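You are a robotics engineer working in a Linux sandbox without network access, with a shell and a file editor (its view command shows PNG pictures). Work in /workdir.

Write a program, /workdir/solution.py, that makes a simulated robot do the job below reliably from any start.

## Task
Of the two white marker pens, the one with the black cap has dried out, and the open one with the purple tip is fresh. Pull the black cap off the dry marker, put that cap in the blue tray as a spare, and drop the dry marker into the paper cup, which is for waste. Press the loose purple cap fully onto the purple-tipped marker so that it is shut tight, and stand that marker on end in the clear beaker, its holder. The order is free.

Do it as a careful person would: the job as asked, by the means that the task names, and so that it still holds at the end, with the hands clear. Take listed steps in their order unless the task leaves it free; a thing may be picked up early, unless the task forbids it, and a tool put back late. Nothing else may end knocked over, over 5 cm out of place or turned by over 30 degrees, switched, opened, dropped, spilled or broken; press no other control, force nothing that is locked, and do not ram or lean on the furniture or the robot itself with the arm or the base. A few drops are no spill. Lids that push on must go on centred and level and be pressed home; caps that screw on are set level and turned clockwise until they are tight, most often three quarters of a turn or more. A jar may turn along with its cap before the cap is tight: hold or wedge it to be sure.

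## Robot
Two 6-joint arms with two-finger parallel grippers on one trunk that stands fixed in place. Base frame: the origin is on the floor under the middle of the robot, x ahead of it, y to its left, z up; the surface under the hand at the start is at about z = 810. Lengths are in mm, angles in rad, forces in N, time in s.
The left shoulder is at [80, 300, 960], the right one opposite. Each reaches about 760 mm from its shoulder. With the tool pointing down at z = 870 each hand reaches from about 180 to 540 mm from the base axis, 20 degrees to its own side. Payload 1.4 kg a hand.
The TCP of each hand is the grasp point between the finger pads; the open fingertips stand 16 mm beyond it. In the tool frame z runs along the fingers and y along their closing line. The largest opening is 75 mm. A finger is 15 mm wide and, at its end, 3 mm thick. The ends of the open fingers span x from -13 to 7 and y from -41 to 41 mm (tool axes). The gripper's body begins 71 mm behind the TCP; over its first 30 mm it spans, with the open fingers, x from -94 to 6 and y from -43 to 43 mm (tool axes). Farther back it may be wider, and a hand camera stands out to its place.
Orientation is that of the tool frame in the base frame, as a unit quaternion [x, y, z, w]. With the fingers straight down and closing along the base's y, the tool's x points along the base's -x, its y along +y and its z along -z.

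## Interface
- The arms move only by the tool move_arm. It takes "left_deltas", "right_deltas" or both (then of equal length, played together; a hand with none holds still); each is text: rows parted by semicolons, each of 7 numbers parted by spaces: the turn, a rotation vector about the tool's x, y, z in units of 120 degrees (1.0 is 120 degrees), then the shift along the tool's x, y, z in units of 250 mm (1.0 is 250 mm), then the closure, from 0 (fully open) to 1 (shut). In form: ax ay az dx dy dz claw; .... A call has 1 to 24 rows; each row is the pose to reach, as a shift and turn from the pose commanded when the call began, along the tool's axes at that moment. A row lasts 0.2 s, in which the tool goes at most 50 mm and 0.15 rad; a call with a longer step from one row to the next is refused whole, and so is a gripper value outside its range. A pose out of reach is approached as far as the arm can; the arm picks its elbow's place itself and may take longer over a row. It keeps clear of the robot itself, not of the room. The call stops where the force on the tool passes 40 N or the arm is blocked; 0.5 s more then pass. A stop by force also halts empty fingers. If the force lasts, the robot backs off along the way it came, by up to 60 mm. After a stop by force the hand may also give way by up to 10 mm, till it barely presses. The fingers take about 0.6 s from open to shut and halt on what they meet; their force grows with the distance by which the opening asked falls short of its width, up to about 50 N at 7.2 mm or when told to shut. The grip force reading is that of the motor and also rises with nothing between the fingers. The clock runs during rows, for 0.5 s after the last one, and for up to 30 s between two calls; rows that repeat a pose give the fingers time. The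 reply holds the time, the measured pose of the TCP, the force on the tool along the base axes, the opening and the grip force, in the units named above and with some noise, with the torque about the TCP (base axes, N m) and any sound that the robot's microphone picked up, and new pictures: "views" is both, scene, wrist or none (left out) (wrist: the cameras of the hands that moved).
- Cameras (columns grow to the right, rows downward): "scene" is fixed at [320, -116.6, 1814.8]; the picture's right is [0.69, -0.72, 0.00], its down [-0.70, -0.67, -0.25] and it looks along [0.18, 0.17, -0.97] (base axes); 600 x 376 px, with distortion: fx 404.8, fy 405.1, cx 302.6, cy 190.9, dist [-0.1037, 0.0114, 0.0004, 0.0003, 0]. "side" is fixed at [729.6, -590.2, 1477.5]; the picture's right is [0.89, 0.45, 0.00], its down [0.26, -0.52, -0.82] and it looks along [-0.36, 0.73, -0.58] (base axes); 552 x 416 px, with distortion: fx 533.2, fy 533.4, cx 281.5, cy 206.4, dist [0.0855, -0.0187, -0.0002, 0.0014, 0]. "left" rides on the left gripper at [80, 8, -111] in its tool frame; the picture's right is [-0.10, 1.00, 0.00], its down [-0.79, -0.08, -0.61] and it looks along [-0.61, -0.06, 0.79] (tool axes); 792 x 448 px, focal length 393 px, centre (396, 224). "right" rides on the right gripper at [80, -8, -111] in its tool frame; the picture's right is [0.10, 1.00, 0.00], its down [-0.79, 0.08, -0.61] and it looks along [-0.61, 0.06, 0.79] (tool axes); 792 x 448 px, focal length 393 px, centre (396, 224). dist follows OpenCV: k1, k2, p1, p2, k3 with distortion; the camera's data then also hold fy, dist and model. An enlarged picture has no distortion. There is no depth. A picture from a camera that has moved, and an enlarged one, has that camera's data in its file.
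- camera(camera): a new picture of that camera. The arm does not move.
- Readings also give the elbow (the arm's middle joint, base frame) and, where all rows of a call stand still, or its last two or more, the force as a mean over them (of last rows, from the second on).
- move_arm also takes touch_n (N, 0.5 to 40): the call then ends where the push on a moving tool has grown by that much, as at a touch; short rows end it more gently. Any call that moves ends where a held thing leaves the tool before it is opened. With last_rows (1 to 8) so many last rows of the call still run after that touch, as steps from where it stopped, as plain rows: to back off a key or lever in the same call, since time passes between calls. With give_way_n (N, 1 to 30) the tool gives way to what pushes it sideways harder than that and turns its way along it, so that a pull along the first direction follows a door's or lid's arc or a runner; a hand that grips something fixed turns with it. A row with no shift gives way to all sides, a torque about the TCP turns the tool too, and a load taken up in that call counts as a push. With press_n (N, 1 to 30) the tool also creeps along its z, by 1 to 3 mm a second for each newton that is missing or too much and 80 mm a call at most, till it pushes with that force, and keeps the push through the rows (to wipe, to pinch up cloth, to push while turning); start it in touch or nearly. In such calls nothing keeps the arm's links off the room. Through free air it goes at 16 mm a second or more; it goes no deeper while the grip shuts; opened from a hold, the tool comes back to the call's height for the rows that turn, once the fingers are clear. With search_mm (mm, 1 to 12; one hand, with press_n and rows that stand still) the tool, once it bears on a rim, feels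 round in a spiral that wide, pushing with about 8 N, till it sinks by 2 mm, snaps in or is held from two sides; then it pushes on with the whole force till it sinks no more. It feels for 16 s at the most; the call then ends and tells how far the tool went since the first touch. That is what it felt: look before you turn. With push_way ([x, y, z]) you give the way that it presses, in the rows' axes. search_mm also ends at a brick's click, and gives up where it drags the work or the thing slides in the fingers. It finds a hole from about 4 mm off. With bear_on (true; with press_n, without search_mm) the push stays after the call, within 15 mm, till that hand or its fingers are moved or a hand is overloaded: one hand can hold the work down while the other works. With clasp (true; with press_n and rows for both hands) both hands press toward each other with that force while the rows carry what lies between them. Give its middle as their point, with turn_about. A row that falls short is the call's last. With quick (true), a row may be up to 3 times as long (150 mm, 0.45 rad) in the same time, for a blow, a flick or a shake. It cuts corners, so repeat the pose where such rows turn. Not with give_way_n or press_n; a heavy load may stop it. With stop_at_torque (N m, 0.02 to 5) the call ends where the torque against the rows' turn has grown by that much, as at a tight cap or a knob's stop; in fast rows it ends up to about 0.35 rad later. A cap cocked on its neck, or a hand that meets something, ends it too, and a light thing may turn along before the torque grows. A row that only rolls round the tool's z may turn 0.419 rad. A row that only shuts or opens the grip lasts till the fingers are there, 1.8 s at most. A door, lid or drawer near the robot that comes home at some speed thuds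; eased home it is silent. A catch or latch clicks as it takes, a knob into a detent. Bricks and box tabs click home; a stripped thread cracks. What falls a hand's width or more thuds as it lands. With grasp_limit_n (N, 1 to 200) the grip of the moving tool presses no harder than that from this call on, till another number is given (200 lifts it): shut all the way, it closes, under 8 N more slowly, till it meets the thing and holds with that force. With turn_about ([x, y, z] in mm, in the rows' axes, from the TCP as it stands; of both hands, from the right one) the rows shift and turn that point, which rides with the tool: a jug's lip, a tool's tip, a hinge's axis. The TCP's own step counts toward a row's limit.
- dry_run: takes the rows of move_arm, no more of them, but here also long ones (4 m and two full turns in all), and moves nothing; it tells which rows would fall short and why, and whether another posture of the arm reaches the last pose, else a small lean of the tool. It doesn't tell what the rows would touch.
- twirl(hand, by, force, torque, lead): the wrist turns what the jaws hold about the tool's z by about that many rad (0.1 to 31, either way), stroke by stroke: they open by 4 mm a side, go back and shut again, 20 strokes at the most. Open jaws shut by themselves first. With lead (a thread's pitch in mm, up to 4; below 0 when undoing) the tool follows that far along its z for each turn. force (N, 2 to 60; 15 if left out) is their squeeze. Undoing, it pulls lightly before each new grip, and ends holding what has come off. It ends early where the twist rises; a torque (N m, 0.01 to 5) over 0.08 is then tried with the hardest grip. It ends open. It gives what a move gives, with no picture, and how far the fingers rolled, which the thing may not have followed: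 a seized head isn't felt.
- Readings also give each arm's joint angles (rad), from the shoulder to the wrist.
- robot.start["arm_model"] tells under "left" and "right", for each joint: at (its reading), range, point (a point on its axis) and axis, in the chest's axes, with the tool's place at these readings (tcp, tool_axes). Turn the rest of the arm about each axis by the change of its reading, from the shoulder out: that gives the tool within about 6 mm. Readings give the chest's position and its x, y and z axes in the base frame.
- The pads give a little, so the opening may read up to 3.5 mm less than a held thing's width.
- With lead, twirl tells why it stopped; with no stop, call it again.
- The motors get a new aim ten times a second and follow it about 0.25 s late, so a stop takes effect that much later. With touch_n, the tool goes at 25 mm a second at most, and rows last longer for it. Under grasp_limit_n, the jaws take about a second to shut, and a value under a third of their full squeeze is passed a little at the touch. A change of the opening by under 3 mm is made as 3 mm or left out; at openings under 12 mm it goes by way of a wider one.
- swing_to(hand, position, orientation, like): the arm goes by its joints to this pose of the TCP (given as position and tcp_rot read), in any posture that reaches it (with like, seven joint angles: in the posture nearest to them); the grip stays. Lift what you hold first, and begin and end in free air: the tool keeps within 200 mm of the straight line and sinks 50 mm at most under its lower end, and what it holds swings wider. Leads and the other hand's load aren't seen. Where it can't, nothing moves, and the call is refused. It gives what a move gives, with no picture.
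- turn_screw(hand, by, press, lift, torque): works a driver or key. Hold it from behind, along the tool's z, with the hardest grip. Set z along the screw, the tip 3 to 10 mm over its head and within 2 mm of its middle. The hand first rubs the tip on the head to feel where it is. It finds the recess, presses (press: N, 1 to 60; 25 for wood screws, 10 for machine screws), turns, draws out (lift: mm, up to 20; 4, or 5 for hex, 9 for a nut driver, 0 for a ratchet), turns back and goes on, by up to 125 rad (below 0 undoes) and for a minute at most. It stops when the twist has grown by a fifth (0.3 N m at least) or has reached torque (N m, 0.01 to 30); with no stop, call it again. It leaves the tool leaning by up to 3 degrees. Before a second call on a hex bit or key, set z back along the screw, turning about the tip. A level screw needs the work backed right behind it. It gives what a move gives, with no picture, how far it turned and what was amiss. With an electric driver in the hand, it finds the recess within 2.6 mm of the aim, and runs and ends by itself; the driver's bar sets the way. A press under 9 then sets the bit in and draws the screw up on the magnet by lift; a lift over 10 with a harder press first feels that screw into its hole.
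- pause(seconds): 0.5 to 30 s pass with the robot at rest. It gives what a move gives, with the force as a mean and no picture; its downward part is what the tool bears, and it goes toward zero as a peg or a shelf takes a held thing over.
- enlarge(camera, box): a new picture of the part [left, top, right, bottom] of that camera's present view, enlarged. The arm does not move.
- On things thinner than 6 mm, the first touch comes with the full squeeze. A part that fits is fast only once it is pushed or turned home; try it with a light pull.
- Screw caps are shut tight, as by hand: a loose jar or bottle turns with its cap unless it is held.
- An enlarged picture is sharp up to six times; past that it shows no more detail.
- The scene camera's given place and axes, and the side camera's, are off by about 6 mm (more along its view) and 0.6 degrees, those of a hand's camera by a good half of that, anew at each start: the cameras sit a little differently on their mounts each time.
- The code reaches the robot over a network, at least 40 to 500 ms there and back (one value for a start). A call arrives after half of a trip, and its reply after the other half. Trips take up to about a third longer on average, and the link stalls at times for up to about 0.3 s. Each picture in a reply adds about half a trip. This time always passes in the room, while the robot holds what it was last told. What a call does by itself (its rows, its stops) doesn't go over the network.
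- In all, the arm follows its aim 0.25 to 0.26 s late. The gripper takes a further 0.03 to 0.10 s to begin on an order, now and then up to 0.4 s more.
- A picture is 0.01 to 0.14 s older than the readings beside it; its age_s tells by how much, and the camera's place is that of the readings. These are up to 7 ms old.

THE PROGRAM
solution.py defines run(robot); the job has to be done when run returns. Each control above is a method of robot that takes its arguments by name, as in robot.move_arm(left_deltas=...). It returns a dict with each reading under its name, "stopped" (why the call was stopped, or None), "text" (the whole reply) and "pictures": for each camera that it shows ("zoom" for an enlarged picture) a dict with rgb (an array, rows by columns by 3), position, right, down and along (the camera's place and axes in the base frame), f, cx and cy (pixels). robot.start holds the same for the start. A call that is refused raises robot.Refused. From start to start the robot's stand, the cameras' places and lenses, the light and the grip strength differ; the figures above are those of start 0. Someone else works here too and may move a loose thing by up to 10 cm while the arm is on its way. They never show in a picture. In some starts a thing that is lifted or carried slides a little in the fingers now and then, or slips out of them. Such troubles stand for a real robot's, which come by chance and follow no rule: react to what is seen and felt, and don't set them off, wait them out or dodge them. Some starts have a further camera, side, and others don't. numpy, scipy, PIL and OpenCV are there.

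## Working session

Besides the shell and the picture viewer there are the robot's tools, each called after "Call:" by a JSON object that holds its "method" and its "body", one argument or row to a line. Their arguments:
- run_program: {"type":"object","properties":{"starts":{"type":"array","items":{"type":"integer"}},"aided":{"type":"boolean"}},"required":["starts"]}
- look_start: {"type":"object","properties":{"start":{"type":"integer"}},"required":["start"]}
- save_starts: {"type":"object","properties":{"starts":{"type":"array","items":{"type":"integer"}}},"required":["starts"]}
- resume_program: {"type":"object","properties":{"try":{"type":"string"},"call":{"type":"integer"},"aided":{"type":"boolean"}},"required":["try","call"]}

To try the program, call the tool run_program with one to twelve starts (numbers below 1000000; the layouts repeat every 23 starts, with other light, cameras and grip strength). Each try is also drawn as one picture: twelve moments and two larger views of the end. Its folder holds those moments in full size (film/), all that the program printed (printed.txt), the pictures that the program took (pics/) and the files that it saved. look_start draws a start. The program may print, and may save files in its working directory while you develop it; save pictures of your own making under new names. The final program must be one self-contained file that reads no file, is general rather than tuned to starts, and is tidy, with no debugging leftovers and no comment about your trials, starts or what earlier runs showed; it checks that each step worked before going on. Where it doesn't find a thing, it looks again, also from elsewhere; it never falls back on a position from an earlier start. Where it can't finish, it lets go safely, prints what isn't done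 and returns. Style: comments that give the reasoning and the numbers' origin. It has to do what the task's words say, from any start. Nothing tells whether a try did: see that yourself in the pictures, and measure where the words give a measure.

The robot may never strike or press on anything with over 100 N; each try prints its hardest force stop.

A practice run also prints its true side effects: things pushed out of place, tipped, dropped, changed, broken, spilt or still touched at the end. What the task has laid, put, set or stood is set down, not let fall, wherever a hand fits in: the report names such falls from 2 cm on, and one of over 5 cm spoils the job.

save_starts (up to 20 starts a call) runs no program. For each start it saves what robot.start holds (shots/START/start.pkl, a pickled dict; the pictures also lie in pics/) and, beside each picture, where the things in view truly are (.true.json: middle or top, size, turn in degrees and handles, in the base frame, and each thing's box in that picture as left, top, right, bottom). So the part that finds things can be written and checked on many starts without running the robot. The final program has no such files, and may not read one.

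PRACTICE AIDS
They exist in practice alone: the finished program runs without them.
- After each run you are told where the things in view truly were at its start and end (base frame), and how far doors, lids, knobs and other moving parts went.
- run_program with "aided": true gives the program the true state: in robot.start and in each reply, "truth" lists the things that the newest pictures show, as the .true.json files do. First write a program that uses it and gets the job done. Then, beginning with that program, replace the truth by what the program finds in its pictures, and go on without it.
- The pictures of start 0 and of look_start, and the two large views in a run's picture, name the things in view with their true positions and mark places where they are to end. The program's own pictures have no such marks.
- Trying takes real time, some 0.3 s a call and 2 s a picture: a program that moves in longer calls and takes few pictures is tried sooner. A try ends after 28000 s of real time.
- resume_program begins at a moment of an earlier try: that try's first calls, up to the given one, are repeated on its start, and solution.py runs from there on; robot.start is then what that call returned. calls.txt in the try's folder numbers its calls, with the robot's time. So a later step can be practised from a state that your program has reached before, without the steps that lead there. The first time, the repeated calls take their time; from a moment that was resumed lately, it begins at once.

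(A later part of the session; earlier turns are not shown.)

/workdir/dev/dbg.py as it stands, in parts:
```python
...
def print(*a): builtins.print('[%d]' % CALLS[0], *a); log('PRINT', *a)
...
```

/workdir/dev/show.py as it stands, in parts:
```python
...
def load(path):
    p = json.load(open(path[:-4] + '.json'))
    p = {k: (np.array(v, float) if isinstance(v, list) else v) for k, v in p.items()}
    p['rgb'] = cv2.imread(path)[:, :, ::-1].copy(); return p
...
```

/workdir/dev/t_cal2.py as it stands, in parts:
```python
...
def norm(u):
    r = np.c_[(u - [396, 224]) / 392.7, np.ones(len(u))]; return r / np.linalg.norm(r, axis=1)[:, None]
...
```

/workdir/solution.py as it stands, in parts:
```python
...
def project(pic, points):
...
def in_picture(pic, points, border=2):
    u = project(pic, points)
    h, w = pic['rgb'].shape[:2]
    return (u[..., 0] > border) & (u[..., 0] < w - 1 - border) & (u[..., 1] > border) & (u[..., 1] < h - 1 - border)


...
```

Call:
{"method": "run_program", "body": {
  "starts": [40168,40169,40170,40171,40172,40173,40174,40175,40176,40177,40178,40179]
}}

```text
start 40168: the program ran to its end; ended at 496 s after 297 calls; force stops 0; side effects: none; picture: runs/056_start40168/film.png
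truly, at the start (base frame, mm): marker middle [420.0, 111.0, 819.0], turned 0.0 degrees; paper cup middle [570.0, 60.0, 866.0], turned 0.0 degrees; marker middle [450.0, -139.0, 819.0], turned 0.0 degrees; beaker middle [510.0, -220.0, 875.0], turned 0.0 degrees; parts tray middle [500.0, 380.0, 845.0], turned 90.0 degrees; first desk right drawer middle [492.0, -280.0, 691.0], slid to 0.0 (shut 0.0, open 320.0); first desk left drawer middle [492.0, 320.0, 691.0], slid to 0.0 (shut 0.0, open 320.0); experiment module middle [540.0, -440.0, 860.0], turned 0.0 degrees; marker cap middle [420.0, 58.0, 819.0], turned 0.0 degrees; marker cap middle [410.0, 20.0, 831.0], turned 0.0 degrees; first power console voltage knob middle [701.0, 280.0, 925.0], turned to -0.0 degrees (shut 0.0, open 228.0); first power console direct voltage knob middle [701.0, -330.0, 930.0], turned to 0.0 degrees (shut 0.0, open 240.0); first power console direct current switch middle [705.0, -230.0, 910.0], turned to -7.0 degrees (shut -7.0, open 7.0); first power console start button middle [705.0, 472.0, 890.0], slid to -0.0 (shut 0.0, open 3.0)
truly, at the end (base frame, mm): marker middle [585.0, 67.0, 872.0], turned -42.0 degrees; paper cup middle [570.0, 60.0, 866.0], turned 0.0 degrees; marker middle [504.0, -211.0, 873.0], turned -59.0 degrees; beaker middle [510.0, -220.0, 875.0], turned 0.0 degrees; parts tray middle [500.0, 380.0, 845.0], turned 90.0 degrees; marker cap middle [497.0, 377.0, 823.0], turned 180.0 degrees; fuse holder middle [409.0, -397.0, 680.0], turned -90.0 degrees; experiment module middle [540.0, -440.0, 860.0], turned 0.0 degrees; marker cap middle [504.0, -211.0, 926.0], turned -79.0 degrees
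truly, parts that move: first desk right drawer slides from 0 (shut) to 320 (open) mm: 0 at the start, 0 to 0 on the way, 0 at the end; first desk left drawer slides from 0 (shut) to 320 (open) mm: 0 at the start, 0 to 0 on the way, 0 at the end; first power console voltage knob turns from 0 (shut) to 228 (open) degrees: -0 at the start, -0 to -0 on the way, -0 at the end; first power console direct voltage knob turns from 0 (shut) to 240 (open) degrees: 0 at the start, 0 to 0 on the way, 0 at the end; first power console direct current switch turns from -7 (shut) to 7 (open) degrees: -7 at the start, -7 to -7 on the way, -7 at the end; first power console start button slides from 0 (shut) to 3 (open) mm: -0 at the start, -0 to -0 on the way, -0 at the end; first contactor module stop button slides from 0 (shut) to 3 (open) mm: -0 at the start, -0 to -0 on the way, -0 at the end; first contactor module reverse button slides from 0 (shut) to 3 (open) mm: -0 at the start, -0 to -0 on the way, -0 at the end
The purple marker is in the beaker.
The black cap is in the tray.
The black marker is in the cup.

start 40169: the program ran to its end; ended at 463 s after 294 calls; force stops 0; side effects: none; picture: runs/056_start40169/film.png
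truly, at the start (base frame, mm): marker middle [420.0, 161.0, 819.0], turned 0.0 degrees; paper cup middle [570.0, 110.0, 866.0], turned 0.0 degrees; marker middle [450.0, -89.0, 819.0], turned 0.0 degrees; beaker middle [510.0, -170.0, 875.0], turned 0.0 degrees; experiment module middle [540.0, -390.0, 860.0], turned 0.0 degrees; first desk right drawer middle [492.0, -230.0, 691.0], slid to 0.0 (shut 0.0, open 320.0); marker cap middle [420.0, 108.0, 819.0], turned 0.0 degrees; parts tray middle [500.0, 430.0, 845.0], turned 90.0 degrees; marker cap middle [410.0, 70.0, 831.0], turned 0.0 degrees; first desk left drawer middle [492.0, 370.0, 691.0], slid to 0.0 (shut 0.0, open 320.0); first power console direct voltage knob middle [701.0, -280.0, 930.0], turned to 0.0 degrees (shut 0.0, open 240.0); first power console direct current switch middle [705.0, -180.0, 910.0], turned to -7.0 degrees (shut -7.0, open 7.0); first power console voltage knob middle [701.0, 330.0, 925.0], turned to -0.0 degrees (shut 0.0, open 228.0)
truly, at the end (base frame, mm): marker middle [579.0, 123.0, 872.0], turned -26.0 degrees; paper cup middle [570.0, 109.0, 866.0], turned 0.0 degrees; marker middle [518.0, -167.0, 873.0], turned 12.0 degrees; beaker middle [510.0, -170.0, 875.0], turned 0.0 degrees; marker cap middle [493.0, 429.0, 823.0], turned -180.0 degrees; parts tray middle [500.0, 430.0, 845.0], turned 90.0 degrees; experiment module middle [540.0, -390.0, 860.0], turned 0.0 degrees; first desk left drawer middle [492.0, 370.0, 691.0], slid to 0.0 (shut 0.0, open 320.0)
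truly, parts that move: first desk right drawer slides from 0 (shut) to 320 (open) mm: 0 at the start, 0 to 0 on the way, 0 at the end; first desk left drawer slides from 0 (shut) to 320 (open) mm: 0 at the start, 0 to 0 on the way, 0 at the end; first power console direct voltage knob turns from 0 (shut) to 240 (open) degrees: 0 at the start, 0 to 0 on the way, 0 at the end; first power console direct current switch turns from -7 (shut) to 7 (open) degrees: -7 at the start, -7 to -7 on the way, -7 at the end; first power console voltage knob turns from 0 (shut) to 228 (open) degrees: -0 at the start, -0 to -0 on the way, -0 at the end; first reverse contactor plunger slides from 0 (shut) to 5 (open) mm: -0 at the start, -0 to -0 on the way, -0 at the end; first contactor module stop button slides from 0 (shut) to 3 (open) mm: -0 at the start, -0 to -0 on the way, -0 at the end; first power console start button slides from 0 (shut) to 3 (open) mm: -0 at the start, -0 to -0 on the way, -0 at the end
Setback: the black marker slipped out of the fingers
The purple marker is in the beaker.
The black cap is in the tray.
The black marker is in the cup.

start 40170: the program ran to its end; ended at 482 s after 270 calls; force stops 0; side effects: none; picture: runs/056_start40170/film.png
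truly, at the start (base frame, mm): marker middle [470.0, 161.0, 819.0], turned 0.0 degrees; paper cup middle [620.0, 110.0, 866.0], turned 0.0 degrees; marker middle [500.0, -89.0, 819.0], turned 0.0 degrees; beaker middle [560.0, -170.0, 875.0], turned 0.0 degrees; parts tray middle [550.0, 430.0, 845.0], turned 90.0 degrees; experiment module middle [590.0, -390.0, 860.0], turned 0.0 degrees; marker cap middle [470.0, 108.0, 819.0], turned 0.0 degrees; marker cap middle [460.0, 70.0, 831.0], turned 0.0 degrees; first desk left drawer middle [542.0, 370.0, 691.0], slid to 0.0 (shut 0.0, open 320.0); first desk right drawer middle [542.0, -230.0, 691.0], slid to 0.0 (shut 0.0, open 320.0); first power console voltage knob middle [751.0, 330.0, 925.0], turned to -0.0 degrees (shut 0.0, open 228.0); first power console direct voltage knob middle [751.0, -280.0, 930.0], turned to 0.0 degrees (shut 0.0, open 240.0); first power console direct current switch middle [755.0, -180.0, 910.0], turned to -7.0 degrees (shut -7.0, open 7.0); first power console start button middle [755.0, 522.0, 890.0], slid to -0.0 (shut 0.0, open 3.0)
truly, at the end (base frame, mm): marker middle [632.0, 116.0, 871.0], turned -11.0 degrees; paper cup middle [620.0, 107.0, 866.0], turned 0.0 degrees; marker middle [556.0, -175.0, 873.0], turned -15.0 degrees; beaker middle [560.0, -170.0, 875.0], turned 0.0 degrees; parts tray middle [550.0, 430.0, 845.0], turned 90.0 degrees; marker cap middle [550.0, 436.0, 823.0], turned 91.0 degrees
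truly, parts that move: first desk left drawer slides from 0 (shut) to 320 (open) mm: 0 at the start, 0 to 0 on the way, 0 at the end; first desk right drawer slides from 0 (shut) to 320 (open) mm: 0 at the start, 0 to 0 on the way, 0 at the end; first power console voltage knob turns from 0 (shut) to 228 (open) degrees: -0 at the start, -0 to -0 on the way, -0 at the end; first power console direct voltage knob turns from 0 (shut) to 240 (open) degrees: 0 at the start, 0 to 0 on the way, 0 at the end; first power console direct current switch turns from -7 (shut) to 7 (open) degrees: -7 at the start, -7 to -7 on the way, -7 at the end; first power console start button slides from 0 (shut) to 3 (open) mm: -0 at the start, -0 to -0 on the way, -0 at the end; first contactor module stop button slides from 0 (shut) to 3 (open) mm: -0 at the start, -0 to -0 on the way, -0 at the end; first reverse contactor plunger slides from 0 (shut) to 5 (open) mm: -0 at the start, -0 to -0 on the way, -0 at the end
The purple marker is in the beaker.
The black cap is in the tray.
The black marker is in the cup.

start 40171: the program ran to its end; ended at 470 s after 253 calls; force stops 0; side effects: none; picture: runs/056_start40171/film.png
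truly, at the start (base frame, mm): marker middle [420.0, 111.0, 819.0], turned 0.0 degrees; paper cup middle [570.0, 60.0, 866.0], turned 0.0 degrees; marker middle [450.0, -139.0, 819.0], turned 0.0 degrees; beaker middle [510.0, -220.0, 875.0], turned 0.0 degrees; parts tray middle [500.0, 380.0, 845.0], turned 90.0 degrees; first desk left drawer middle [492.0, 320.0, 691.0], slid to 0.0 (shut 0.0, open 320.0); first desk right drawer middle [492.0, -280.0, 691.0], slid to 0.0 (shut 0.0, open 320.0); experiment module middle [540.0, -440.0, 860.0], turned 0.0 degrees; marker cap middle [420.0, 58.0, 819.0], turned 0.0 degrees; marker cap middle [410.0, 20.0, 831.0], turned 0.0 degrees; first power console voltage knob middle [701.0, 280.0, 925.0], turned to -0.0 degrees (shut 0.0, open 228.0); first power console direct voltage knob middle [701.0, -330.0, 930.0], turned to 0.0 degrees (shut 0.0, open 240.0); first power console direct current switch middle [705.0, -230.0, 910.0], turned to -7.0 degrees (shut -7.0, open 7.0); first power console start button middle [705.0, 472.0, 890.0], slid to -0.0 (shut 0.0, open 3.0)
truly, at the end (base frame, mm): marker middle [581.0, 71.0, 872.0], turned -42.0 degrees; paper cup middle [569.0, 59.0, 866.0], turned 0.0 degrees; marker middle [513.0, -224.0, 873.0], turned -87.0 degrees; beaker middle [510.0, -220.0, 875.0], turned 0.0 degrees; parts tray middle [500.0, 380.0, 845.0], turned 90.0 degrees; marker cap middle [502.0, 372.0, 823.0], turned -179.0 degrees; experiment module middle [540.0, -440.0, 860.0], turned 0.0 degrees; fuse holder middle [409.0, -397.0, 680.0], turned -90.0 degrees; marker cap middle [513.0, -224.0, 926.0], turned -73.0 degrees
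truly, parts that move: first desk left drawer slides from 0 (shut) to 320 (open) mm: 0 at the start, 0 to 0 on the way, 0 at the end; first desk right drawer slides from 0 (shut) to 320 (open) mm: 0 at the start, 0 to 0 on the way, 0 at the end; first power console voltage knob turns from 0 (shut) to 228 (open) degrees: -0 at the start, -0 to -0 on the way, -0 at the end; first power console direct voltage knob turns from 0 (shut) to 240 (open) degrees: 0 at the start, 0 to 0 on the way, 0 at the end; first power console direct current switch turns from -7 (shut) to 7 (open) degrees: -7 at the start, -7 to -7 on the way, -7 at the end; first power console start button slides from 0 (shut) to 3 (open) mm: -0 at the start, -0 to -0 on the way, -0 at the end; first contactor module stop button slides from 0 (shut) to 3 (open) mm: -0 at the start, -0 to -0 on the way, -0 at the end; first contactor module reverse button slides from 0 (shut) to 3 (open) mm: -0 at the start, -0 to -0 on the way, -0 at the end
The purple marker is in the beaker.
The black cap is in the tray.
The black marker is in the cup.

start 40172: the program ran to its end; ended at 470 s after 287 calls; force stops 0; side effects: none; picture: runs/056_start40172/film.png
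truly, at the start (base frame, mm): marker middle [370.0, 211.0, 819.0], turned 0.0 degrees; paper cup middle [520.0, 160.0, 866.0], turned 0.0 degrees; marker middle [400.0, -39.0, 819.0], turned 0.0 degrees; beaker middle [460.0, -120.0, 875.0], turned 0.0 degrees; marker cap middle [370.0, 158.0, 819.0], turned 0.0 degrees; marker cap middle [360.0, 120.0, 831.0], turned 0.0 degrees; experiment module middle [490.0, -340.0, 860.0], turned 0.0 degrees; parts tray middle [450.0, 480.0, 845.0], turned 90.0 degrees; first desk left drawer middle [442.0, 420.0, 691.0], slid to 0.0 (shut 0.0, open 320.0); first desk right drawer middle [442.0, -180.0, 691.0], slid to 0.0 (shut 0.0, open 320.0); first power console voltage knob middle [651.0, 380.0, 925.0], turned to -0.0 degrees (shut 0.0, open 228.0); first power console direct voltage knob middle [651.0, -230.0, 930.0], turned to 0.0 degrees (shut 0.0, open 240.0); first power console start button middle [655.0, 572.0, 890.0], slid to -0.0 (shut 0.0, open 3.0); first power console direct current switch middle [655.0, -130.0, 910.0], turned to -7.0 degrees (shut -7.0, open 7.0); first power console stop button middle [655.0, 630.0, 890.0], slid to -0.0 (shut 0.0, open 3.0); first contactor module stop button middle [694.0, 367.0, 1215.0], slid to -0.0 (shut 0.0, open 3.0)
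truly, at the end (base frame, mm): marker middle [526.0, 173.0, 872.0], turned -25.0 degrees; paper cup middle [520.0, 159.0, 866.0], turned 0.0 degrees; marker middle [451.0, -115.0, 873.0], turned 88.0 degrees; beaker middle [460.0, -120.0, 875.0], turned 0.0 degrees; parts tray middle [450.0, 480.0, 845.0], turned 90.0 degrees; marker cap middle [459.0, 471.0, 823.0], turned 180.0 degrees; experiment module middle [490.0, -340.0, 860.0], turned 0.0 degrees; first desk left drawer middle [442.0, 420.0, 691.0], slid to 0.0 (shut 0.0, open 320.0)
truly, parts that move: first desk left drawer slides from 0 (shut) to 320 (open) mm: 0 at the start, 0 to 0 on the way, 0 at the end; first desk right drawer slides from 0 (shut) to 320 (open) mm: 0 at the start, 0 to 0 on the way, 0 at the end; first power console voltage knob turns from 0 (shut) to 228 (open) degrees: -0 at the start, -0 to -0 on the way, -0 at the end; first power console direct voltage knob turns from 0 (shut) to 240 (open) degrees: 0 at the start, 0 to 0 on the way, 0 at the end; first power console start button slides from 0 (shut) to 3 (open) mm: -0 at the start, -0 to -0 on the way, -0 at the end; first power console direct current switch turns from -7 (shut) to 7 (open) degrees: -7 at the start, -7 to -7 on the way, -7 at the end; first power console stop button slides from 0 (shut) to 3 (open) mm: -0 at the start, -0 to -0 on the way, -0 at the end; first contactor module stop button slides from 0 (shut) to 3 (open) mm: -0 at the start, -0 to -0 on the way, -0 at the end
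The purple marker is in the beaker.
The black cap is in the tray.
The black marker is in the cup.

start 40173: the program ran to its end; ended at 438 s after 270 calls; force stops 0; side effects: none; picture: runs/056_start40173/film.png
truly, at the start (base frame, mm): marker middle [420.0, 161.0, 819.0], turned 0.0 degrees; paper cup middle [570.0, 110.0, 866.0], turned 0.0 degrees; marker middle [450.0, -89.0, 819.0], turned 0.0 degrees; beaker middle [510.0, -170.0, 875.0], turned 0.0 degrees; experiment module middle [540.0, -390.0, 860.0], turned 0.0 degrees; first desk right drawer middle [492.0, -230.0, 691.0], slid to 0.0 (shut 0.0, open 320.0); marker cap middle [420.0, 108.0, 819.0], turned 0.0 degrees; parts tray middle [500.0, 430.0, 845.0], turned 90.0 degrees; marker cap middle [410.0, 70.0, 831.0], turned 0.0 degrees; first desk left drawer middle [492.0, 370.0, 691.0], slid to 0.0 (shut 0.0, open 320.0); first power console direct voltage knob middle [701.0, -280.0, 930.0], turned to 0.0 degrees (shut 0.0, open 240.0); first power console direct current switch middle [705.0, -180.0, 910.0], turned to -7.0 degrees (shut -7.0, open 7.0); first power console voltage knob middle [701.0, 330.0, 925.0], turned to -0.0 degrees (shut 0.0, open 228.0)
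truly, at the end (base frame, mm): marker middle [578.0, 124.0, 872.0], turned -27.0 degrees; paper cup middle [570.0, 109.0, 866.0], turned 0.0 degrees; marker middle [505.0, -166.0, 873.0], turned -132.0 degrees; beaker middle [510.0, -170.0, 875.0], turned 0.0 degrees; marker cap middle [494.0, 432.0, 823.0], turned 89.0 degrees; parts tray middle [500.0, 430.0, 845.0], turned 90.0 degrees; experiment module middle [540.0, -390.0, 860.0], turned 0.0 degrees; first desk left drawer middle [492.0, 370.0, 691.0], slid to 0.0 (shut 0.0, open 320.0)
truly, parts that move: first desk right drawer slides from 0 (shut) to 320 (open) mm: 0 at the start, 0 to 0 on the way, 0 at the end; first desk left drawer slides from 0 (shut) to 320 (open) mm: 0 at the start, 0 to 0 on the way, 0 at the end; first power console direct voltage knob turns from 0 (shut) to 240 (open) degrees: 0 at the start, 0 to 0 on the way, 0 at the end; first power console direct current switch turns from -7 (shut) to 7 (open) degrees: -7 at the start, -7 to -7 on the way, -7 at the end; first power console voltage knob turns from 0 (shut) to 228 (open) degrees: -0 at the start, -0 to -0 on the way, -0 at the end; first voltmeter input switch turns from -7 (shut) to 7 (open) degrees: -7 at the start, -7 to -7 on the way, -7 at the end; first reverse contactor plunger slides from 0 (shut) to 5 (open) mm: -0 at the start, -0 to -0 on the way, -0 at the end; first power console start button slides from 0 (shut) to 3 (open) mm: -0 at the start, -0 to -0 on the way, -0 at the end
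The purple marker is in the beaker.
The black cap is in the tray.
The black marker is in the cup.

start 40174: the program ran to its end; ended at 502 s after 263 calls; force stops 0; side effects: none; picture: runs/056_start40174/film.png
truly, at the start (base frame, mm): marker middle [370.0, 161.0, 819.0], turned 0.0 degrees; paper cup middle [520.0, 110.0, 866.0], turned 0.0 degrees; marker middle [400.0, -89.0, 819.0], turned 0.0 degrees; beaker middle [460.0, -170.0, 875.0], turned 0.0 degrees; parts tray middle [450.0, 430.0, 845.0], turned 90.0 degrees; marker cap middle [370.0, 108.0, 819.0], turned 0.0 degrees; experiment module middle [490.0, -390.0, 860.0], turned 0.0 degrees; first desk left drawer middle [442.0, 370.0, 691.0], slid to 0.0 (shut 0.0, open 320.0); marker cap middle [360.0, 70.0, 831.0], turned 0.0 degrees; first desk right drawer middle [442.0, -230.0, 691.0], slid to 0.0 (shut 0.0, open 320.0); first power console voltage knob middle [651.0, 330.0, 925.0], turned to -0.0 degrees (shut 0.0, open 228.0); first power console start button middle [655.0, 522.0, 890.0], slid to -0.0 (shut 0.0, open 3.0); first power console direct voltage knob middle [651.0, -280.0, 930.0], turned to 0.0 degrees (shut 0.0, open 240.0); first power console direct current switch middle [655.0, -180.0, 910.0], turned to -7.0 degrees (shut -7.0, open 7.0); first power console stop button middle [655.0, 580.0, 890.0], slid to -0.0 (shut 0.0, open 3.0); first power console emergency stop button middle [630.0, 645.0, 890.0], slid to 0.0 (shut 0.0, open 8.0)
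truly, at the end (base frame, mm): marker middle [535.0, 120.0, 872.0], turned -52.0 degrees; paper cup middle [519.0, 110.0, 866.0], turned 0.0 degrees; marker middle [464.0, -169.0, 873.0], turned -89.0 degrees; beaker middle [460.0, -170.0, 875.0], turned 0.0 degrees; parts tray middle [450.0, 430.0, 845.0], turned 90.0 degrees; marker cap middle [454.0, 434.0, 823.0], turned -179.0 degrees; experiment module middle [490.0, -390.0, 860.0], turned 0.0 degrees; first desk left drawer middle [442.0, 370.0, 691.0], slid to 0.0 (shut 0.0, open 320.0); marker cap middle [464.0, -169.0, 926.0], turned -41.0 degrees
truly, parts that move: first desk left drawer slides from 0 (shut) to 320 (open) mm: 0 at the start, 0 to 0 on the way, 0 at the end; first desk right drawer slides from 0 (shut) to 320 (open) mm: 0 at the start, 0 to 0 on the way, 0 at the end; first power console voltage knob turns from 0 (shut) to 228 (open) degrees: -0 at the start, -0 to -0 on the way, -0 at the end; first power console start button slides from 0 (shut) to 3 (open) mm: -0 at the start, -0 to -0 on the way, -0 at the end; first power console direct voltage knob turns from 0 (shut) to 240 (open) degrees: 0 at the start, 0 to 0 on the way, 0 at the end; first power console direct current switch turns from -7 (shut) to 7 (open) degrees: -7 at the start, -7 to -7 on the way, -7 at the end; first power console stop button slides from 0 (shut) to 3 (open) mm: -0 at the start, -0 to -0 on the way, -0 at the end; first power console emergency stop button slides from 0 (shut) to 8 (open) mm: 0 at the start, 0 to 0 on the way, 0 at the end
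The purple marker is in the beaker.
The black cap is in the tray.
The black marker is in the cup.

start 40175: the program ran to its end; ended at 451 s after 277 calls; force stops 0; side effects: none; picture: runs/056_start40175/film.png
truly, at the start (base frame, mm): marker middle [370.0, 161.0, 819.0], turned 0.0 degrees; paper cup middle [520.0, 110.0, 866.0], turned 0.0 degrees; marker middle [400.0, -89.0, 819.0], turned 0.0 degrees; beaker middle [460.0, -170.0, 875.0], turned 0.0 degrees; parts tray middle [450.0, 430.0, 845.0], turned 90.0 degrees; marker cap middle [370.0, 108.0, 819.0], turned 0.0 degrees; experiment module middle [490.0, -390.0, 860.0], turned 0.0 degrees; first desk left drawer middle [442.0, 370.0, 691.0], slid to 0.0 (shut 0.0, open 320.0); marker cap middle [360.0, 70.0, 831.0], turned 0.0 degrees; first desk right drawer middle [442.0, -230.0, 691.0], slid to 0.0 (shut 0.0, open 320.0); first power console voltage knob middle [651.0, 330.0, 925.0], turned to -0.0 degrees (shut 0.0, open 228.0); first power console start button middle [655.0, 522.0, 890.0], slid to -0.0 (shut 0.0, open 3.0); first power console direct voltage knob middle [651.0, -280.0, 930.0], turned to 0.0 degrees (shut 0.0, open 240.0); first power console direct current switch middle [655.0, -180.0, 910.0], turned to -7.0 degrees (shut -7.0, open 7.0); first power console stop button middle [655.0, 580.0, 890.0], slid to -0.0 (shut 0.0, open 3.0); first power console emergency stop button middle [630.0, 645.0, 890.0], slid to 0.0 (shut 0.0, open 8.0)
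truly, at the end (base frame, mm): marker middle [535.0, 118.0, 872.0], turned -64.0 degrees; paper cup middle [519.0, 110.0, 866.0], turned 0.0 degrees; marker middle [460.0, -169.0, 873.0], turned 11.0 degrees; beaker middle [460.0, -170.0, 875.0], turned 0.0 degrees; parts tray middle [450.0, 430.0, 845.0], turned 90.0 degrees; marker cap middle [454.0, 433.0, 823.0], turned -180.0 degrees; experiment module middle [490.0, -390.0, 860.0], turned 0.0 degrees; first desk left drawer middle [442.0, 370.0, 691.0], slid to 0.0 (shut 0.0, open 320.0); marker cap middle [460.0, -169.0, 926.0], turned -41.0 degrees
truly, parts that move: first desk left drawer slides from 0 (shut) to 320 (open) mm: 0 at the start, 0 to 0 on the way, 0 at the end; first desk right drawer slides from 0 (shut) to 320 (open) mm: 0 at the start, 0 to 0 on the way, 0 at the end; first power console voltage knob turns from 0 (shut) to 228 (open) degrees: -0 at the start, -0 to -0 on the way, -0 at the end; first power console start button slides from 0 (shut) to 3 (open) mm: -0 at the start, -0 to -0 on the way, -0 at the end; first power console direct voltage knob turns from 0 (shut) to 240 (open) degrees: 0 at the start, 0 to 0 on the way, 0 at the end; first power console direct current switch turns from -7 (shut) to 7 (open) degrees: -7 at the start, -7 to -7 on the way, -7 at the end; first power console stop button slides from 0 (shut) to 3 (open) mm: -0 at the start, -0 to -0 on the way, -0 at the end; first power console emergency stop button slides from 0 (shut) to 8 (open) mm: 0 at the start, 0 to 0 on the way, 0 at the end
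The purple marker is in the beaker.
The black cap is in the tray.
The black marker is in the cup.

start 40176: the program ran to its end; ended at 562 s after 289 calls; force stops 0; side effects: none; picture: runs/056_start40176/film.png
truly, at the start (base frame, mm): marker middle [420.0, 161.0, 819.0], turned 0.0 degrees; paper cup middle [570.0, 110.0, 866.0], turned 0.0 degrees; marker middle [450.0, -89.0, 819.0], turned 0.0 degrees; beaker middle [510.0, -170.0, 875.0], turned 0.0 degrees; experiment module middle [540.0, -390.0, 860.0], turned 0.0 degrees; first desk right drawer middle [492.0, -230.0, 691.0], slid to 0.0 (shut 0.0, open 320.0); marker cap middle [420.0, 108.0, 819.0], turned 0.0 degrees; parts tray middle [500.0, 430.0, 845.0], turned 90.0 degrees; marker cap middle [410.0, 70.0, 831.0], turned 0.0 degrees; first desk left drawer middle [492.0, 370.0, 691.0], slid to 0.0 (shut 0.0, open 320.0); first power console direct voltage knob middle [701.0, -280.0, 930.0], turned to 0.0 degrees (shut 0.0, open 240.0); first power console direct current switch middle [705.0, -180.0, 910.0], turned to -7.0 degrees (shut -7.0, open 7.0); first power console voltage knob middle [701.0, 330.0, 925.0], turned to -0.0 degrees (shut 0.0, open 228.0)
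truly, at the end (base frame, mm): marker middle [576.0, 123.0, 872.0], turned -11.0 degrees; paper cup middle [569.0, 109.0, 866.0], turned 0.0 degrees; marker middle [509.0, -165.0, 873.0], turned 16.0 degrees; beaker middle [510.0, -170.0, 875.0], turned 0.0 degrees; marker cap middle [489.0, 431.0, 823.0], turned 90.0 degrees; parts tray middle [500.0, 430.0, 845.0], turned 90.0 degrees; experiment module middle [540.0, -390.0, 860.0], turned 0.0 degrees
truly, parts that move: first desk right drawer slides from 0 (shut) to 320 (open) mm: 0 at the start, 0 to 0 on the way, 0 at the end; first desk left drawer slides from 0 (shut) to 320 (open) mm: 0 at the start, 0 to 0 on the way, 0 at the end; first power console direct voltage knob turns from 0 (shut) to 240 (open) degrees: 0 at the start, 0 to 0 on the way, 0 at the end; first power console direct current switch turns from -7 (shut) to 7 (open) degrees: -7 at the start, -7 to -7 on the way, -7 at the end; first power console voltage knob turns from 0 (shut) to 228 (open) degrees: -0 at the start, -0 to -0 on the way, -0 at the end; first voltmeter input switch turns from -7 (shut) to 7 (open) degrees: -7 at the start, -7 to -7 on the way, -7 at the end; first power console start button slides from 0 (shut) to 3 (open) mm: -0 at the start, -0 to -0 on the way, -0 at the end; first contactor module stop button slides from 0 (shut) to 3 (open) mm: -0 at the start, -0 to -0 on the way, -0 at the end
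The purple marker is in the beaker.
The black cap is in the tray.
The black marker is in the cup.

start 40177: the program ran to its end; ended at 548 s after 302 calls; force stops 0; side effects: none; picture: runs/056_start40177/film.png
truly, at the start (base frame, mm): marker middle [420.0, 161.0, 819.0], turned 0.0 degrees; paper cup middle [570.0, 110.0, 866.0], turned 0.0 degrees; marker middle [450.0, -89.0, 819.0], turned 0.0 degrees; beaker middle [510.0, -170.0, 875.0], turned 0.0 degrees; experiment module middle [540.0, -390.0, 860.0], turned 0.0 degrees; first desk right drawer middle [492.0, -230.0, 691.0], slid to 0.0 (shut 0.0, open 320.0); marker cap middle [420.0, 108.0, 819.0], turned 0.0 degrees; parts tray middle [500.0, 430.0, 845.0], turned 90.0 degrees; marker cap middle [410.0, 70.0, 831.0], turned 0.0 degrees; first desk left drawer middle [492.0, 370.0, 691.0], slid to 0.0 (shut 0.0, open 320.0); first power console direct voltage knob middle [701.0, -280.0, 930.0], turned to 0.0 degrees (shut 0.0, open 240.0); first power console direct current switch middle [705.0, -180.0, 910.0], turned to -7.0 degrees (shut -7.0, open 7.0); first power console voltage knob middle [701.0, 330.0, 925.0], turned to -0.0 degrees (shut 0.0, open 228.0)
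truly, at the end (base frame, mm): marker middle [583.0, 117.0, 871.0], turned -64.0 degrees; paper cup middle [569.0, 110.0, 866.0], turned 0.0 degrees; marker middle [513.0, -167.0, 873.0], turned -2.0 degrees; beaker middle [510.0, -170.0, 875.0], turned 0.0 degrees; marker cap middle [495.0, 427.0, 823.0], turned -180.0 degrees; parts tray middle [500.0, 430.0, 845.0], turned 90.0 degrees; experiment module middle [540.0, -390.0, 860.0], turned 0.0 degrees; fuse holder middle [409.0, -347.0, 680.0], turned -90.0 degrees; first desk left drawer middle [492.0, 370.0, 691.0], slid to 0.0 (shut 0.0, open 320.0)
truly, parts that move: first desk right drawer slides from 0 (shut) to 320 (open) mm: 0 at the start, 0 to 0 on the way, 0 at the end; first desk left drawer slides from 0 (shut) to 320 (open) mm: 0 at the start, 0 to 0 on the way, 0 at the end; first power console direct voltage knob turns from 0 (shut) to 240 (open) degrees: 0 at the start, 0 to 0 on the way, 0 at the end; first power console direct current switch turns from -7 (shut) to 7 (open) degrees: -7 at the start, -7 to -7 on the way, -7 at the end; first power console voltage knob turns from 0 (shut) to 228 (open) degrees: -0 at the start, -0 to -0 on the way, -0 at the end; first power console start button slides from 0 (shut) to 3 (open) mm: -0 at the start, -0 to -0 on the way, -0 at the end; first reverse contactor plunger slides from 0 (shut) to 5 (open) mm: -0 at the start, -0 to -0 on the way, -0 at the end; first contactor module stop button slides from 0 (shut) to 3 (open) mm: -0 at the start, -0 to -0 on the way, -0 at the end
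Setback: the black marker slipped out of the fingers
The purple marker is in the beaker.
The black cap is in the tray.
The black marker is in the cup.

start 40178: the program ran to its end; ended at 558 s after 273 calls; force stops 0; side effects: none; picture: runs/056_start40178/film.png
truly, at the start (base frame, mm): marker middle [420.0, 161.0, 819.0], turned 0.0 degrees; paper cup middle [570.0, 110.0, 866.0], turned 0.0 degrees; marker middle [450.0, -89.0, 819.0], turned 0.0 degrees; beaker middle [510.0, -170.0, 875.0], turned 0.0 degrees; experiment module middle [540.0, -390.0, 860.0], turned 0.0 degrees; first desk right drawer middle [492.0, -230.0, 691.0], slid to 0.0 (shut 0.0, open 320.0); marker cap middle [420.0, 108.0, 819.0], turned 0.0 degrees; parts tray middle [500.0, 430.0, 845.0], turned 90.0 degrees; marker cap middle [410.0, 70.0, 831.0], turned 0.0 degrees; first desk left drawer middle [492.0, 370.0, 691.0], slid to 0.0 (shut 0.0, open 320.0); first power console direct voltage knob middle [701.0, -280.0, 930.0], turned to 0.0 degrees (shut 0.0, open 240.0); first power console direct current switch middle [705.0, -180.0, 910.0], turned to -7.0 degrees (shut -7.0, open 7.0); first power console voltage knob middle [701.0, 330.0, 925.0], turned to -0.0 degrees (shut 0.0, open 228.0)
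truly, at the end (base frame, mm): marker middle [555.0, 108.0, 872.0], turned -38.0 degrees; paper cup middle [571.0, 110.0, 866.0], turned 0.0 degrees; marker middle [565.0, -180.0, 873.0], turned 16.0 degrees; beaker middle [559.0, -185.0, 875.0], turned 0.0 degrees; parts tray middle [500.0, 430.0, 845.0], turned 90.0 degrees; marker cap middle [499.0, 429.0, 823.0], turned 90.0 degrees; experiment module middle [540.0, -390.0, 860.0], turned 0.0 degrees; fuse holder middle [409.0, -347.0, 680.0], turned -90.0 degrees; first desk left drawer middle [492.0, 370.0, 691.0], slid to 0.0 (shut 0.0, open 320.0)
truly, parts that move: first desk right drawer slides from 0 (shut) to 320 (open) mm: 0 at the start, 0 to 0 on the way, 0 at the end; first desk left drawer slides from 0 (shut) to 320 (open) mm: 0 at the start, 0 to 0 on the way, 0 at the end; first power console direct voltage knob turns from 0 (shut) to 240 (open) degrees: 0 at the start, 0 to 0 on the way, 0 at the end; first power console direct current switch turns from -7 (shut) to 7 (open) degrees: -7 at the start, -7 to -7 on the way, -7 at the end; first power console voltage knob turns from 0 (shut) to 228 (open) degrees: -0 at the start, -0 to -0 on the way, -0 at the end; first voltmeter input switch turns from -7 (shut) to 7 (open) degrees: -7 at the start, -7 to -7 on the way, -7 at the end; first reverse contactor plunger slides from 0 (shut) to 5 (open) mm: -0 at the start, -0 to -0 on the way, -0 at the end; first contactor module reverse button slides from 0 (shut) to 3 (open) mm: -0 at the start, -0 to -0 on the way, -0 at the end
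The purple marker is in the beaker.
The black cap is in the tray.
The black marker is in the cup.

start 40179: the program ran to its end; ended at 550 s after 289 calls; force stops 0; side effects: none; picture: runs/056_start40179/film.png
truly, at the start (base frame, mm): marker middle [420.0, 161.0, 819.0], turned 0.0 degrees; paper cup middle [570.0, 110.0, 866.0], turned 0.0 degrees; marker middle [450.0, -89.0, 819.0], turned 0.0 degrees; beaker middle [510.0, -170.0, 875.0], turned 0.0 degrees; experiment module middle [540.0, -390.0, 860.0], turned 0.0 degrees; first desk right drawer middle [492.0, -230.0, 691.0], slid to 0.0 (shut 0.0, open 320.0); marker cap middle [420.0, 108.0, 819.0], turned 0.0 degrees; parts tray middle [500.0, 430.0, 845.0], turned 90.0 degrees; marker cap middle [410.0, 70.0, 831.0], turned 0.0 degrees; first desk left drawer middle [492.0, 370.0, 691.0], slid to 0.0 (shut 0.0, open 320.0); first power console direct voltage knob middle [701.0, -280.0, 930.0], turned to 0.0 degrees (shut 0.0, open 240.0); first power console direct current switch middle [705.0, -180.0, 910.0], turned to -7.0 degrees (shut -7.0, open 7.0); first power console voltage knob middle [701.0, 330.0, 925.0], turned to -0.0 degrees (shut 0.0, open 228.0)
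truly, at the end (base frame, mm): marker middle [580.0, 123.0, 872.0], turned -13.0 degrees; paper cup middle [570.0, 109.0, 866.0], turned 0.0 degrees; marker middle [514.0, -159.0, 873.0], turned -36.0 degrees; beaker middle [510.0, -170.0, 875.0], turned 0.0 degrees; parts tray middle [500.0, 430.0, 845.0], turned 90.0 degrees; marker cap middle [509.0, 432.0, 823.0], turned 0.0 degrees; experiment module middle [540.0, -390.0, 860.0], turned 0.0 degrees; first desk left drawer middle [492.0, 370.0, 691.0], slid to 0.0 (shut 0.0, open 320.0)
truly, parts that move: first desk right drawer slides from 0 (shut) to 320 (open) mm: 0 at the start, 0 to 0 on the way, 0 at the end; first desk left drawer slides from 0 (shut) to 320 (open) mm: 0 at the start, 0 to 0 on the way, 0 at the end; first power console direct voltage knob turns from 0 (shut) to 240 (open) degrees: 0 at the start, 0 to 0 on the way, 0 at the end; first power console direct current switch turns from -7 (shut) to 7 (open) degrees: -7 at the start, -7 to -7 on the way, -7 at the end; first power console voltage knob turns from 0 (shut) to 228 (open) degrees: -0 at the start, -0 to -0 on the way, -0 at the end; first power console start button slides from 0 (shut) to 3 (open) mm: -0 at the start, -0 to -0 on the way, -0 at the end; first power console stop button slides from 0 (shut) to 3 (open) mm: -0 at the start, -0 to -0 on the way, -0 at the end; first resistance box hundreds knob turns from 0 (shut) to 270 (open) degrees: 270 at the start, 270 to 270 on the way, 270 at the end
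The purple marker is in the beaker.
The black cap is in the tray.
The black marker is in the cup.
```

```bash
cd /workdir; ls runs/056_start40169; ls runs/056_start40169/pics | tail -30; ls runs/056_start40169/film; tail -25 runs/056_start40169/calls.txt | cut -c1-200; sed -n 2150,2260p solution.py
```

```text
calls.txt
film
film.png
pics
printed.txt
solution.py
288_scene.json
288_scene.png
289_zoom.json
289_zoom.png
290_zoom.json
290_zoom.png
295_zoom.json
295_zoom.png
297_scene.json
297_scene.png
298_zoom.json
298_zoom.png
316_scene.json
316_scene.png
317_zoom.json
317_zoom.png
318_zoom.json
318_zoom.png
319_zoom.json
319_zoom.png
320_scene.json
320_scene.png
321_zoom.json
321_zoom.png
322_zoom.json
322_zoom.png
323_zoom.json
323_zoom.png
324_zoom.json
324_zoom.png
00_0s.png
01_46s.png
02_75s.png
03_125s.png
04_160s.png
05_188s.png
06_236s.png
07_296s.png
08_343s.png
09_414s.png
10_459s.png
11_463s.png
270 433.1 s move_arm
271 434.1 s move_arm
272 436.3 s move_arm
273 437.3 s move_arm
274 438.3 s move_arm
275 440.5 s move_arm
276 441.5 s move_arm
277 442.4 s move_arm
278 443.8 s move_arm
279 444.8 s move_arm
280 445.8 s move_arm
281 447.2 s move_arm
282 448.6 s move_arm
283 453.2 s move_arm
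284 458.6 s move_arm
285 461.8 s move_arm
286 461.9 s camera
287 462.1 s enlarge
288 462.2 s enlarge
289 462.4 s enlarge
290 462.5 s camera
291 462.7 s enlarge
292 462.9 s enlarge
293 463.0 s enlarge
294 463.2 s enlarge

    def untangle(self, coupling):
        """After a setback between the two hands: part them, and find out what each has got."""
        pen, cap = coupling.pen, coupling.cap
        if pen.held and cap.held:
            if not coupling.part():
                self.hand_over(pen, cap)
            return
        for arm in (pen, cap):
            if not arm.held:
                self.let_go(arm, [-arm.pose[:3, 2]])
        for arm, shape in ((pen, cap_shape), (cap, lambda colour: marker_shape(colour, True)[:1])):
            if arm.held and self.lookout.carries(arm, shape(arm.held.colour)):
                arm.held = arm.held._replace(barrel=True, capped=True)

    def bring_together(self, pen_arm, cap_arm):
        """Hold an open marker and its cap on one line, some way apart."""
        poses = plan_meeting(self.body, pen_arm, pen_arm.held, cap_arm, cap_arm.held, self.middle, 1)
        if poses is None:
            self.put_aside(pen_arm)
            raise Setback('the hands have no place to meet')
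        start = shifted(poses[pen_arm], -55 * cap_arm.carried(poses[cap_arm]).rod.axis)
        self.stand_by(cap_arm, self.body.solid(pen_arm, start))
        self.body.travel(pen_arm, start)
        self.body.travel(cap_arm, poses[cap_arm])
        return Coupling(self.body, pen_arm, cap_arm)

    def take_barrel(self, cap_arm, sense):
        """With the free hand, take the barrel of a marker that hangs by its cap."""
        body, pen_arm = self.body, self.body.other(cap_arm)
        whole = cap_arm.held
        cap = whole._replace(barrel=False)
        for slant in np.radians([60, 45, 75, 30]):
            axis = np.array([math.sin(slant), 0, math.cos(slant)])
            pen = whole._replace(rod=Rod([-3, 0, 2] + (BARREL - 18) * axis, axis), capped=False)
            if slant == deg(30) or self.plan_delivery(pen_arm, pen):
                poses = plan_meeting(body, pen_arm, pen, cap_arm, cap, self.middle, sense)
                if poses:
                    break
        else:
            raise Setback('the hands have no place to meet')
        self.park(pen_arm)
        body.travel(cap_arm, poses[cap_arm])
        line, closing = cap_arm.carried().rod, poses[pen_arm][:3, 1]
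        pen_arm.opening = 50
        body.travel(pen_arm, hand_for(pen.rod, line.shifted(-50 * line.axis), closing))
        barrel = [Part('white', -BARREL, -10, RADIUS, (-1,), ())]
        try:
            for distance in (25, 0):
                view = body.close_up(pen_arm.name, line.at(-55), 150)
                fit = fit_rod(view, barrel, line, Doubt(20, None, 6, 0.03, 0.11), body.blockers())
                if fit.quality < CLEAR:
                    raise Setback(f'the barrel of the {whole.name} is not where it should be')
                line = fit.rod
                body.reach({pen_arm: hand_for(pen.rod, line.shifted(-distance * line.axis), closing)}, tolerance=2)
            body.check_grips()
            body.seize(pen_arm, pen)
        except Setback:
            self.let_go(pen_arm, [-line.axis])
            raise
        cap_arm.held = cap
        return Coupling(body, pen_arm, cap_arm)

    def shut(self, coupling, joined_already):
        """Put the cap on, press it home, and leave the marker to a hand that can take it to the beaker."""
        try:
            if joined_already:
                coupling.pen.believe(coupling.line)
            else:
                coupling.measure()
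                if not any(coupling.enter(turn) for turn in np.arange(4) * 2.4):
                    raise Setback('the neck did not go into the cap')
            force = coupling.press()
            snapped = 'snap' in self.body.heard
            if not (snapped or force >= 25) or not coupling.holds():
                raise Setback('the purple cap did not go home')
            coupling.press(min(force, 25))        # in case the trial pull has eased it
        except Setback:
            self.untangle(coupling)
            raise
        self.ready.add('purple marker')
        whole = coupling.pen.held._replace(capped=True)
        if self.plan_delivery(coupling.cap, whole.placed(coupling.cap.held.rod)):
            self.hand_over(coupling.pen, coupling.cap)
        else:
            self.hand_over(coupling.cap, coupling.pen)

    def uncap(self, coupling):
        pen = coupling.pen.held
        coupling.pen.believe(coupling.line)       # the two arms' readings disagree by some mm
        try:
            if not coupling.pull():
                raise Setback('the black cap did not come off')
        except Setback:
            self.untangle(coupling)
            raise
        coupling.pen.held = pen


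# ---------------------------------------------------------------- what to do next

class Job(Hands):
    """Looks, takes the step that is due, and looks again, so that a setback only costs a round."""

    ROUNDS = 40                                   # nine are needed when all goes well
    PATIENCE = 8                                  # setbacks in a row after which the job is given up

    def __init__(self, robot):
        super().__init__(robot)
        self.delivered = set()                    # names of the things that have been let go of in their homes
        self.done = set()                         # of those that have been seen there
```

```bash
cd /workdir; cat > /tmp/ends.py <<'EOF'
import glob, json, cv2, numpy as np, sys
sys.path.insert(0,'/workdir')
import solution as S
B={40168:(504,-211),40169:(518,-167),40170:(556,-175),40171:(513,-224),40172:(451,-115),40173:(505,-166),40174:(464,-169),40175:(460,-169),40176:(509,-165),40177:(513,-167),40178:(565,-180),40179:(514,-159)}
tiles=[]
for s,(x,y) in B.items():
    best=None
    fs=sorted(glob.glob(f'runs/056_start{s}/pics/*_zoom.json'))[-9:]
    for f in fs[::-1]:
        d=json.load(open(f)); 
        pic={k:(np.array(v) if isinstance(v,list) else v) for k,v in d.items()}
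        pic['rgb']=cv2.imread(f[:-4]+'png')
        P=np.array([[x,y,815.],[x,y,948.]])
        if S.in_picture(pic,P,10).all():
            best=pic;name=f;break
    if best is None: print(s,'none'); tiles.append(np.zeros((300,300,3),np.uint8)); continue
    u=S.project(best,np.array([[x,y,890.]]))[0]
    sc=best['f']/np.linalg.norm(np.array([x,y,890])-best['position'])
    h=int(60*sc)
    im=cv2.getRectSubPix(best['rgb'],(2*h,2*h),(float(u[0]),float(u[1])))
    im=cv2.resize(im,(300,300),interpolation=cv2.INTER_CUBIC)
    v=(S.project(best,np.array([[x,y,947.5]]))[0]-u)*300/(2*h)+150
    cv2.drawMarker(im,(int(v[0]),int(v[1])),(0,255,0),cv2.MARKER_CROSS,6,1)
    cv2.putText(im,str(s),(4,16),0,0.55,(0,0,255),2); tiles.append(im); print(s,name)
cv2.imwrite('/tmp/ends56.png',np.vstack([np.hstack(tiles[i:i+4]) for i in (0,4,8)]))
EOF
python /tmp/ends.py
```

```text
40168 runs/056_start40168/pics/323_zoom.json
40169 runs/056_start40169/pics/323_zoom.json
40170 runs/056_start40170/pics/301_zoom.json
40171 runs/056_start40171/pics/281_zoom.json
40172 runs/056_start40172/pics/318_zoom.json
40173 runs/056_start40173/pics/299_zoom.json
40174 runs/056_start40174/pics/294_zoom.json
40175 runs/056_start40175/pics/305_zoom.json
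40176 runs/056_start40176/pics/318_zoom.json
40177 runs/056_start40177/pics/332_zoom.json
40178 runs/056_start40178/pics/301_zoom.json
40179 runs/056_start40179/pics/316_zoom.json
```

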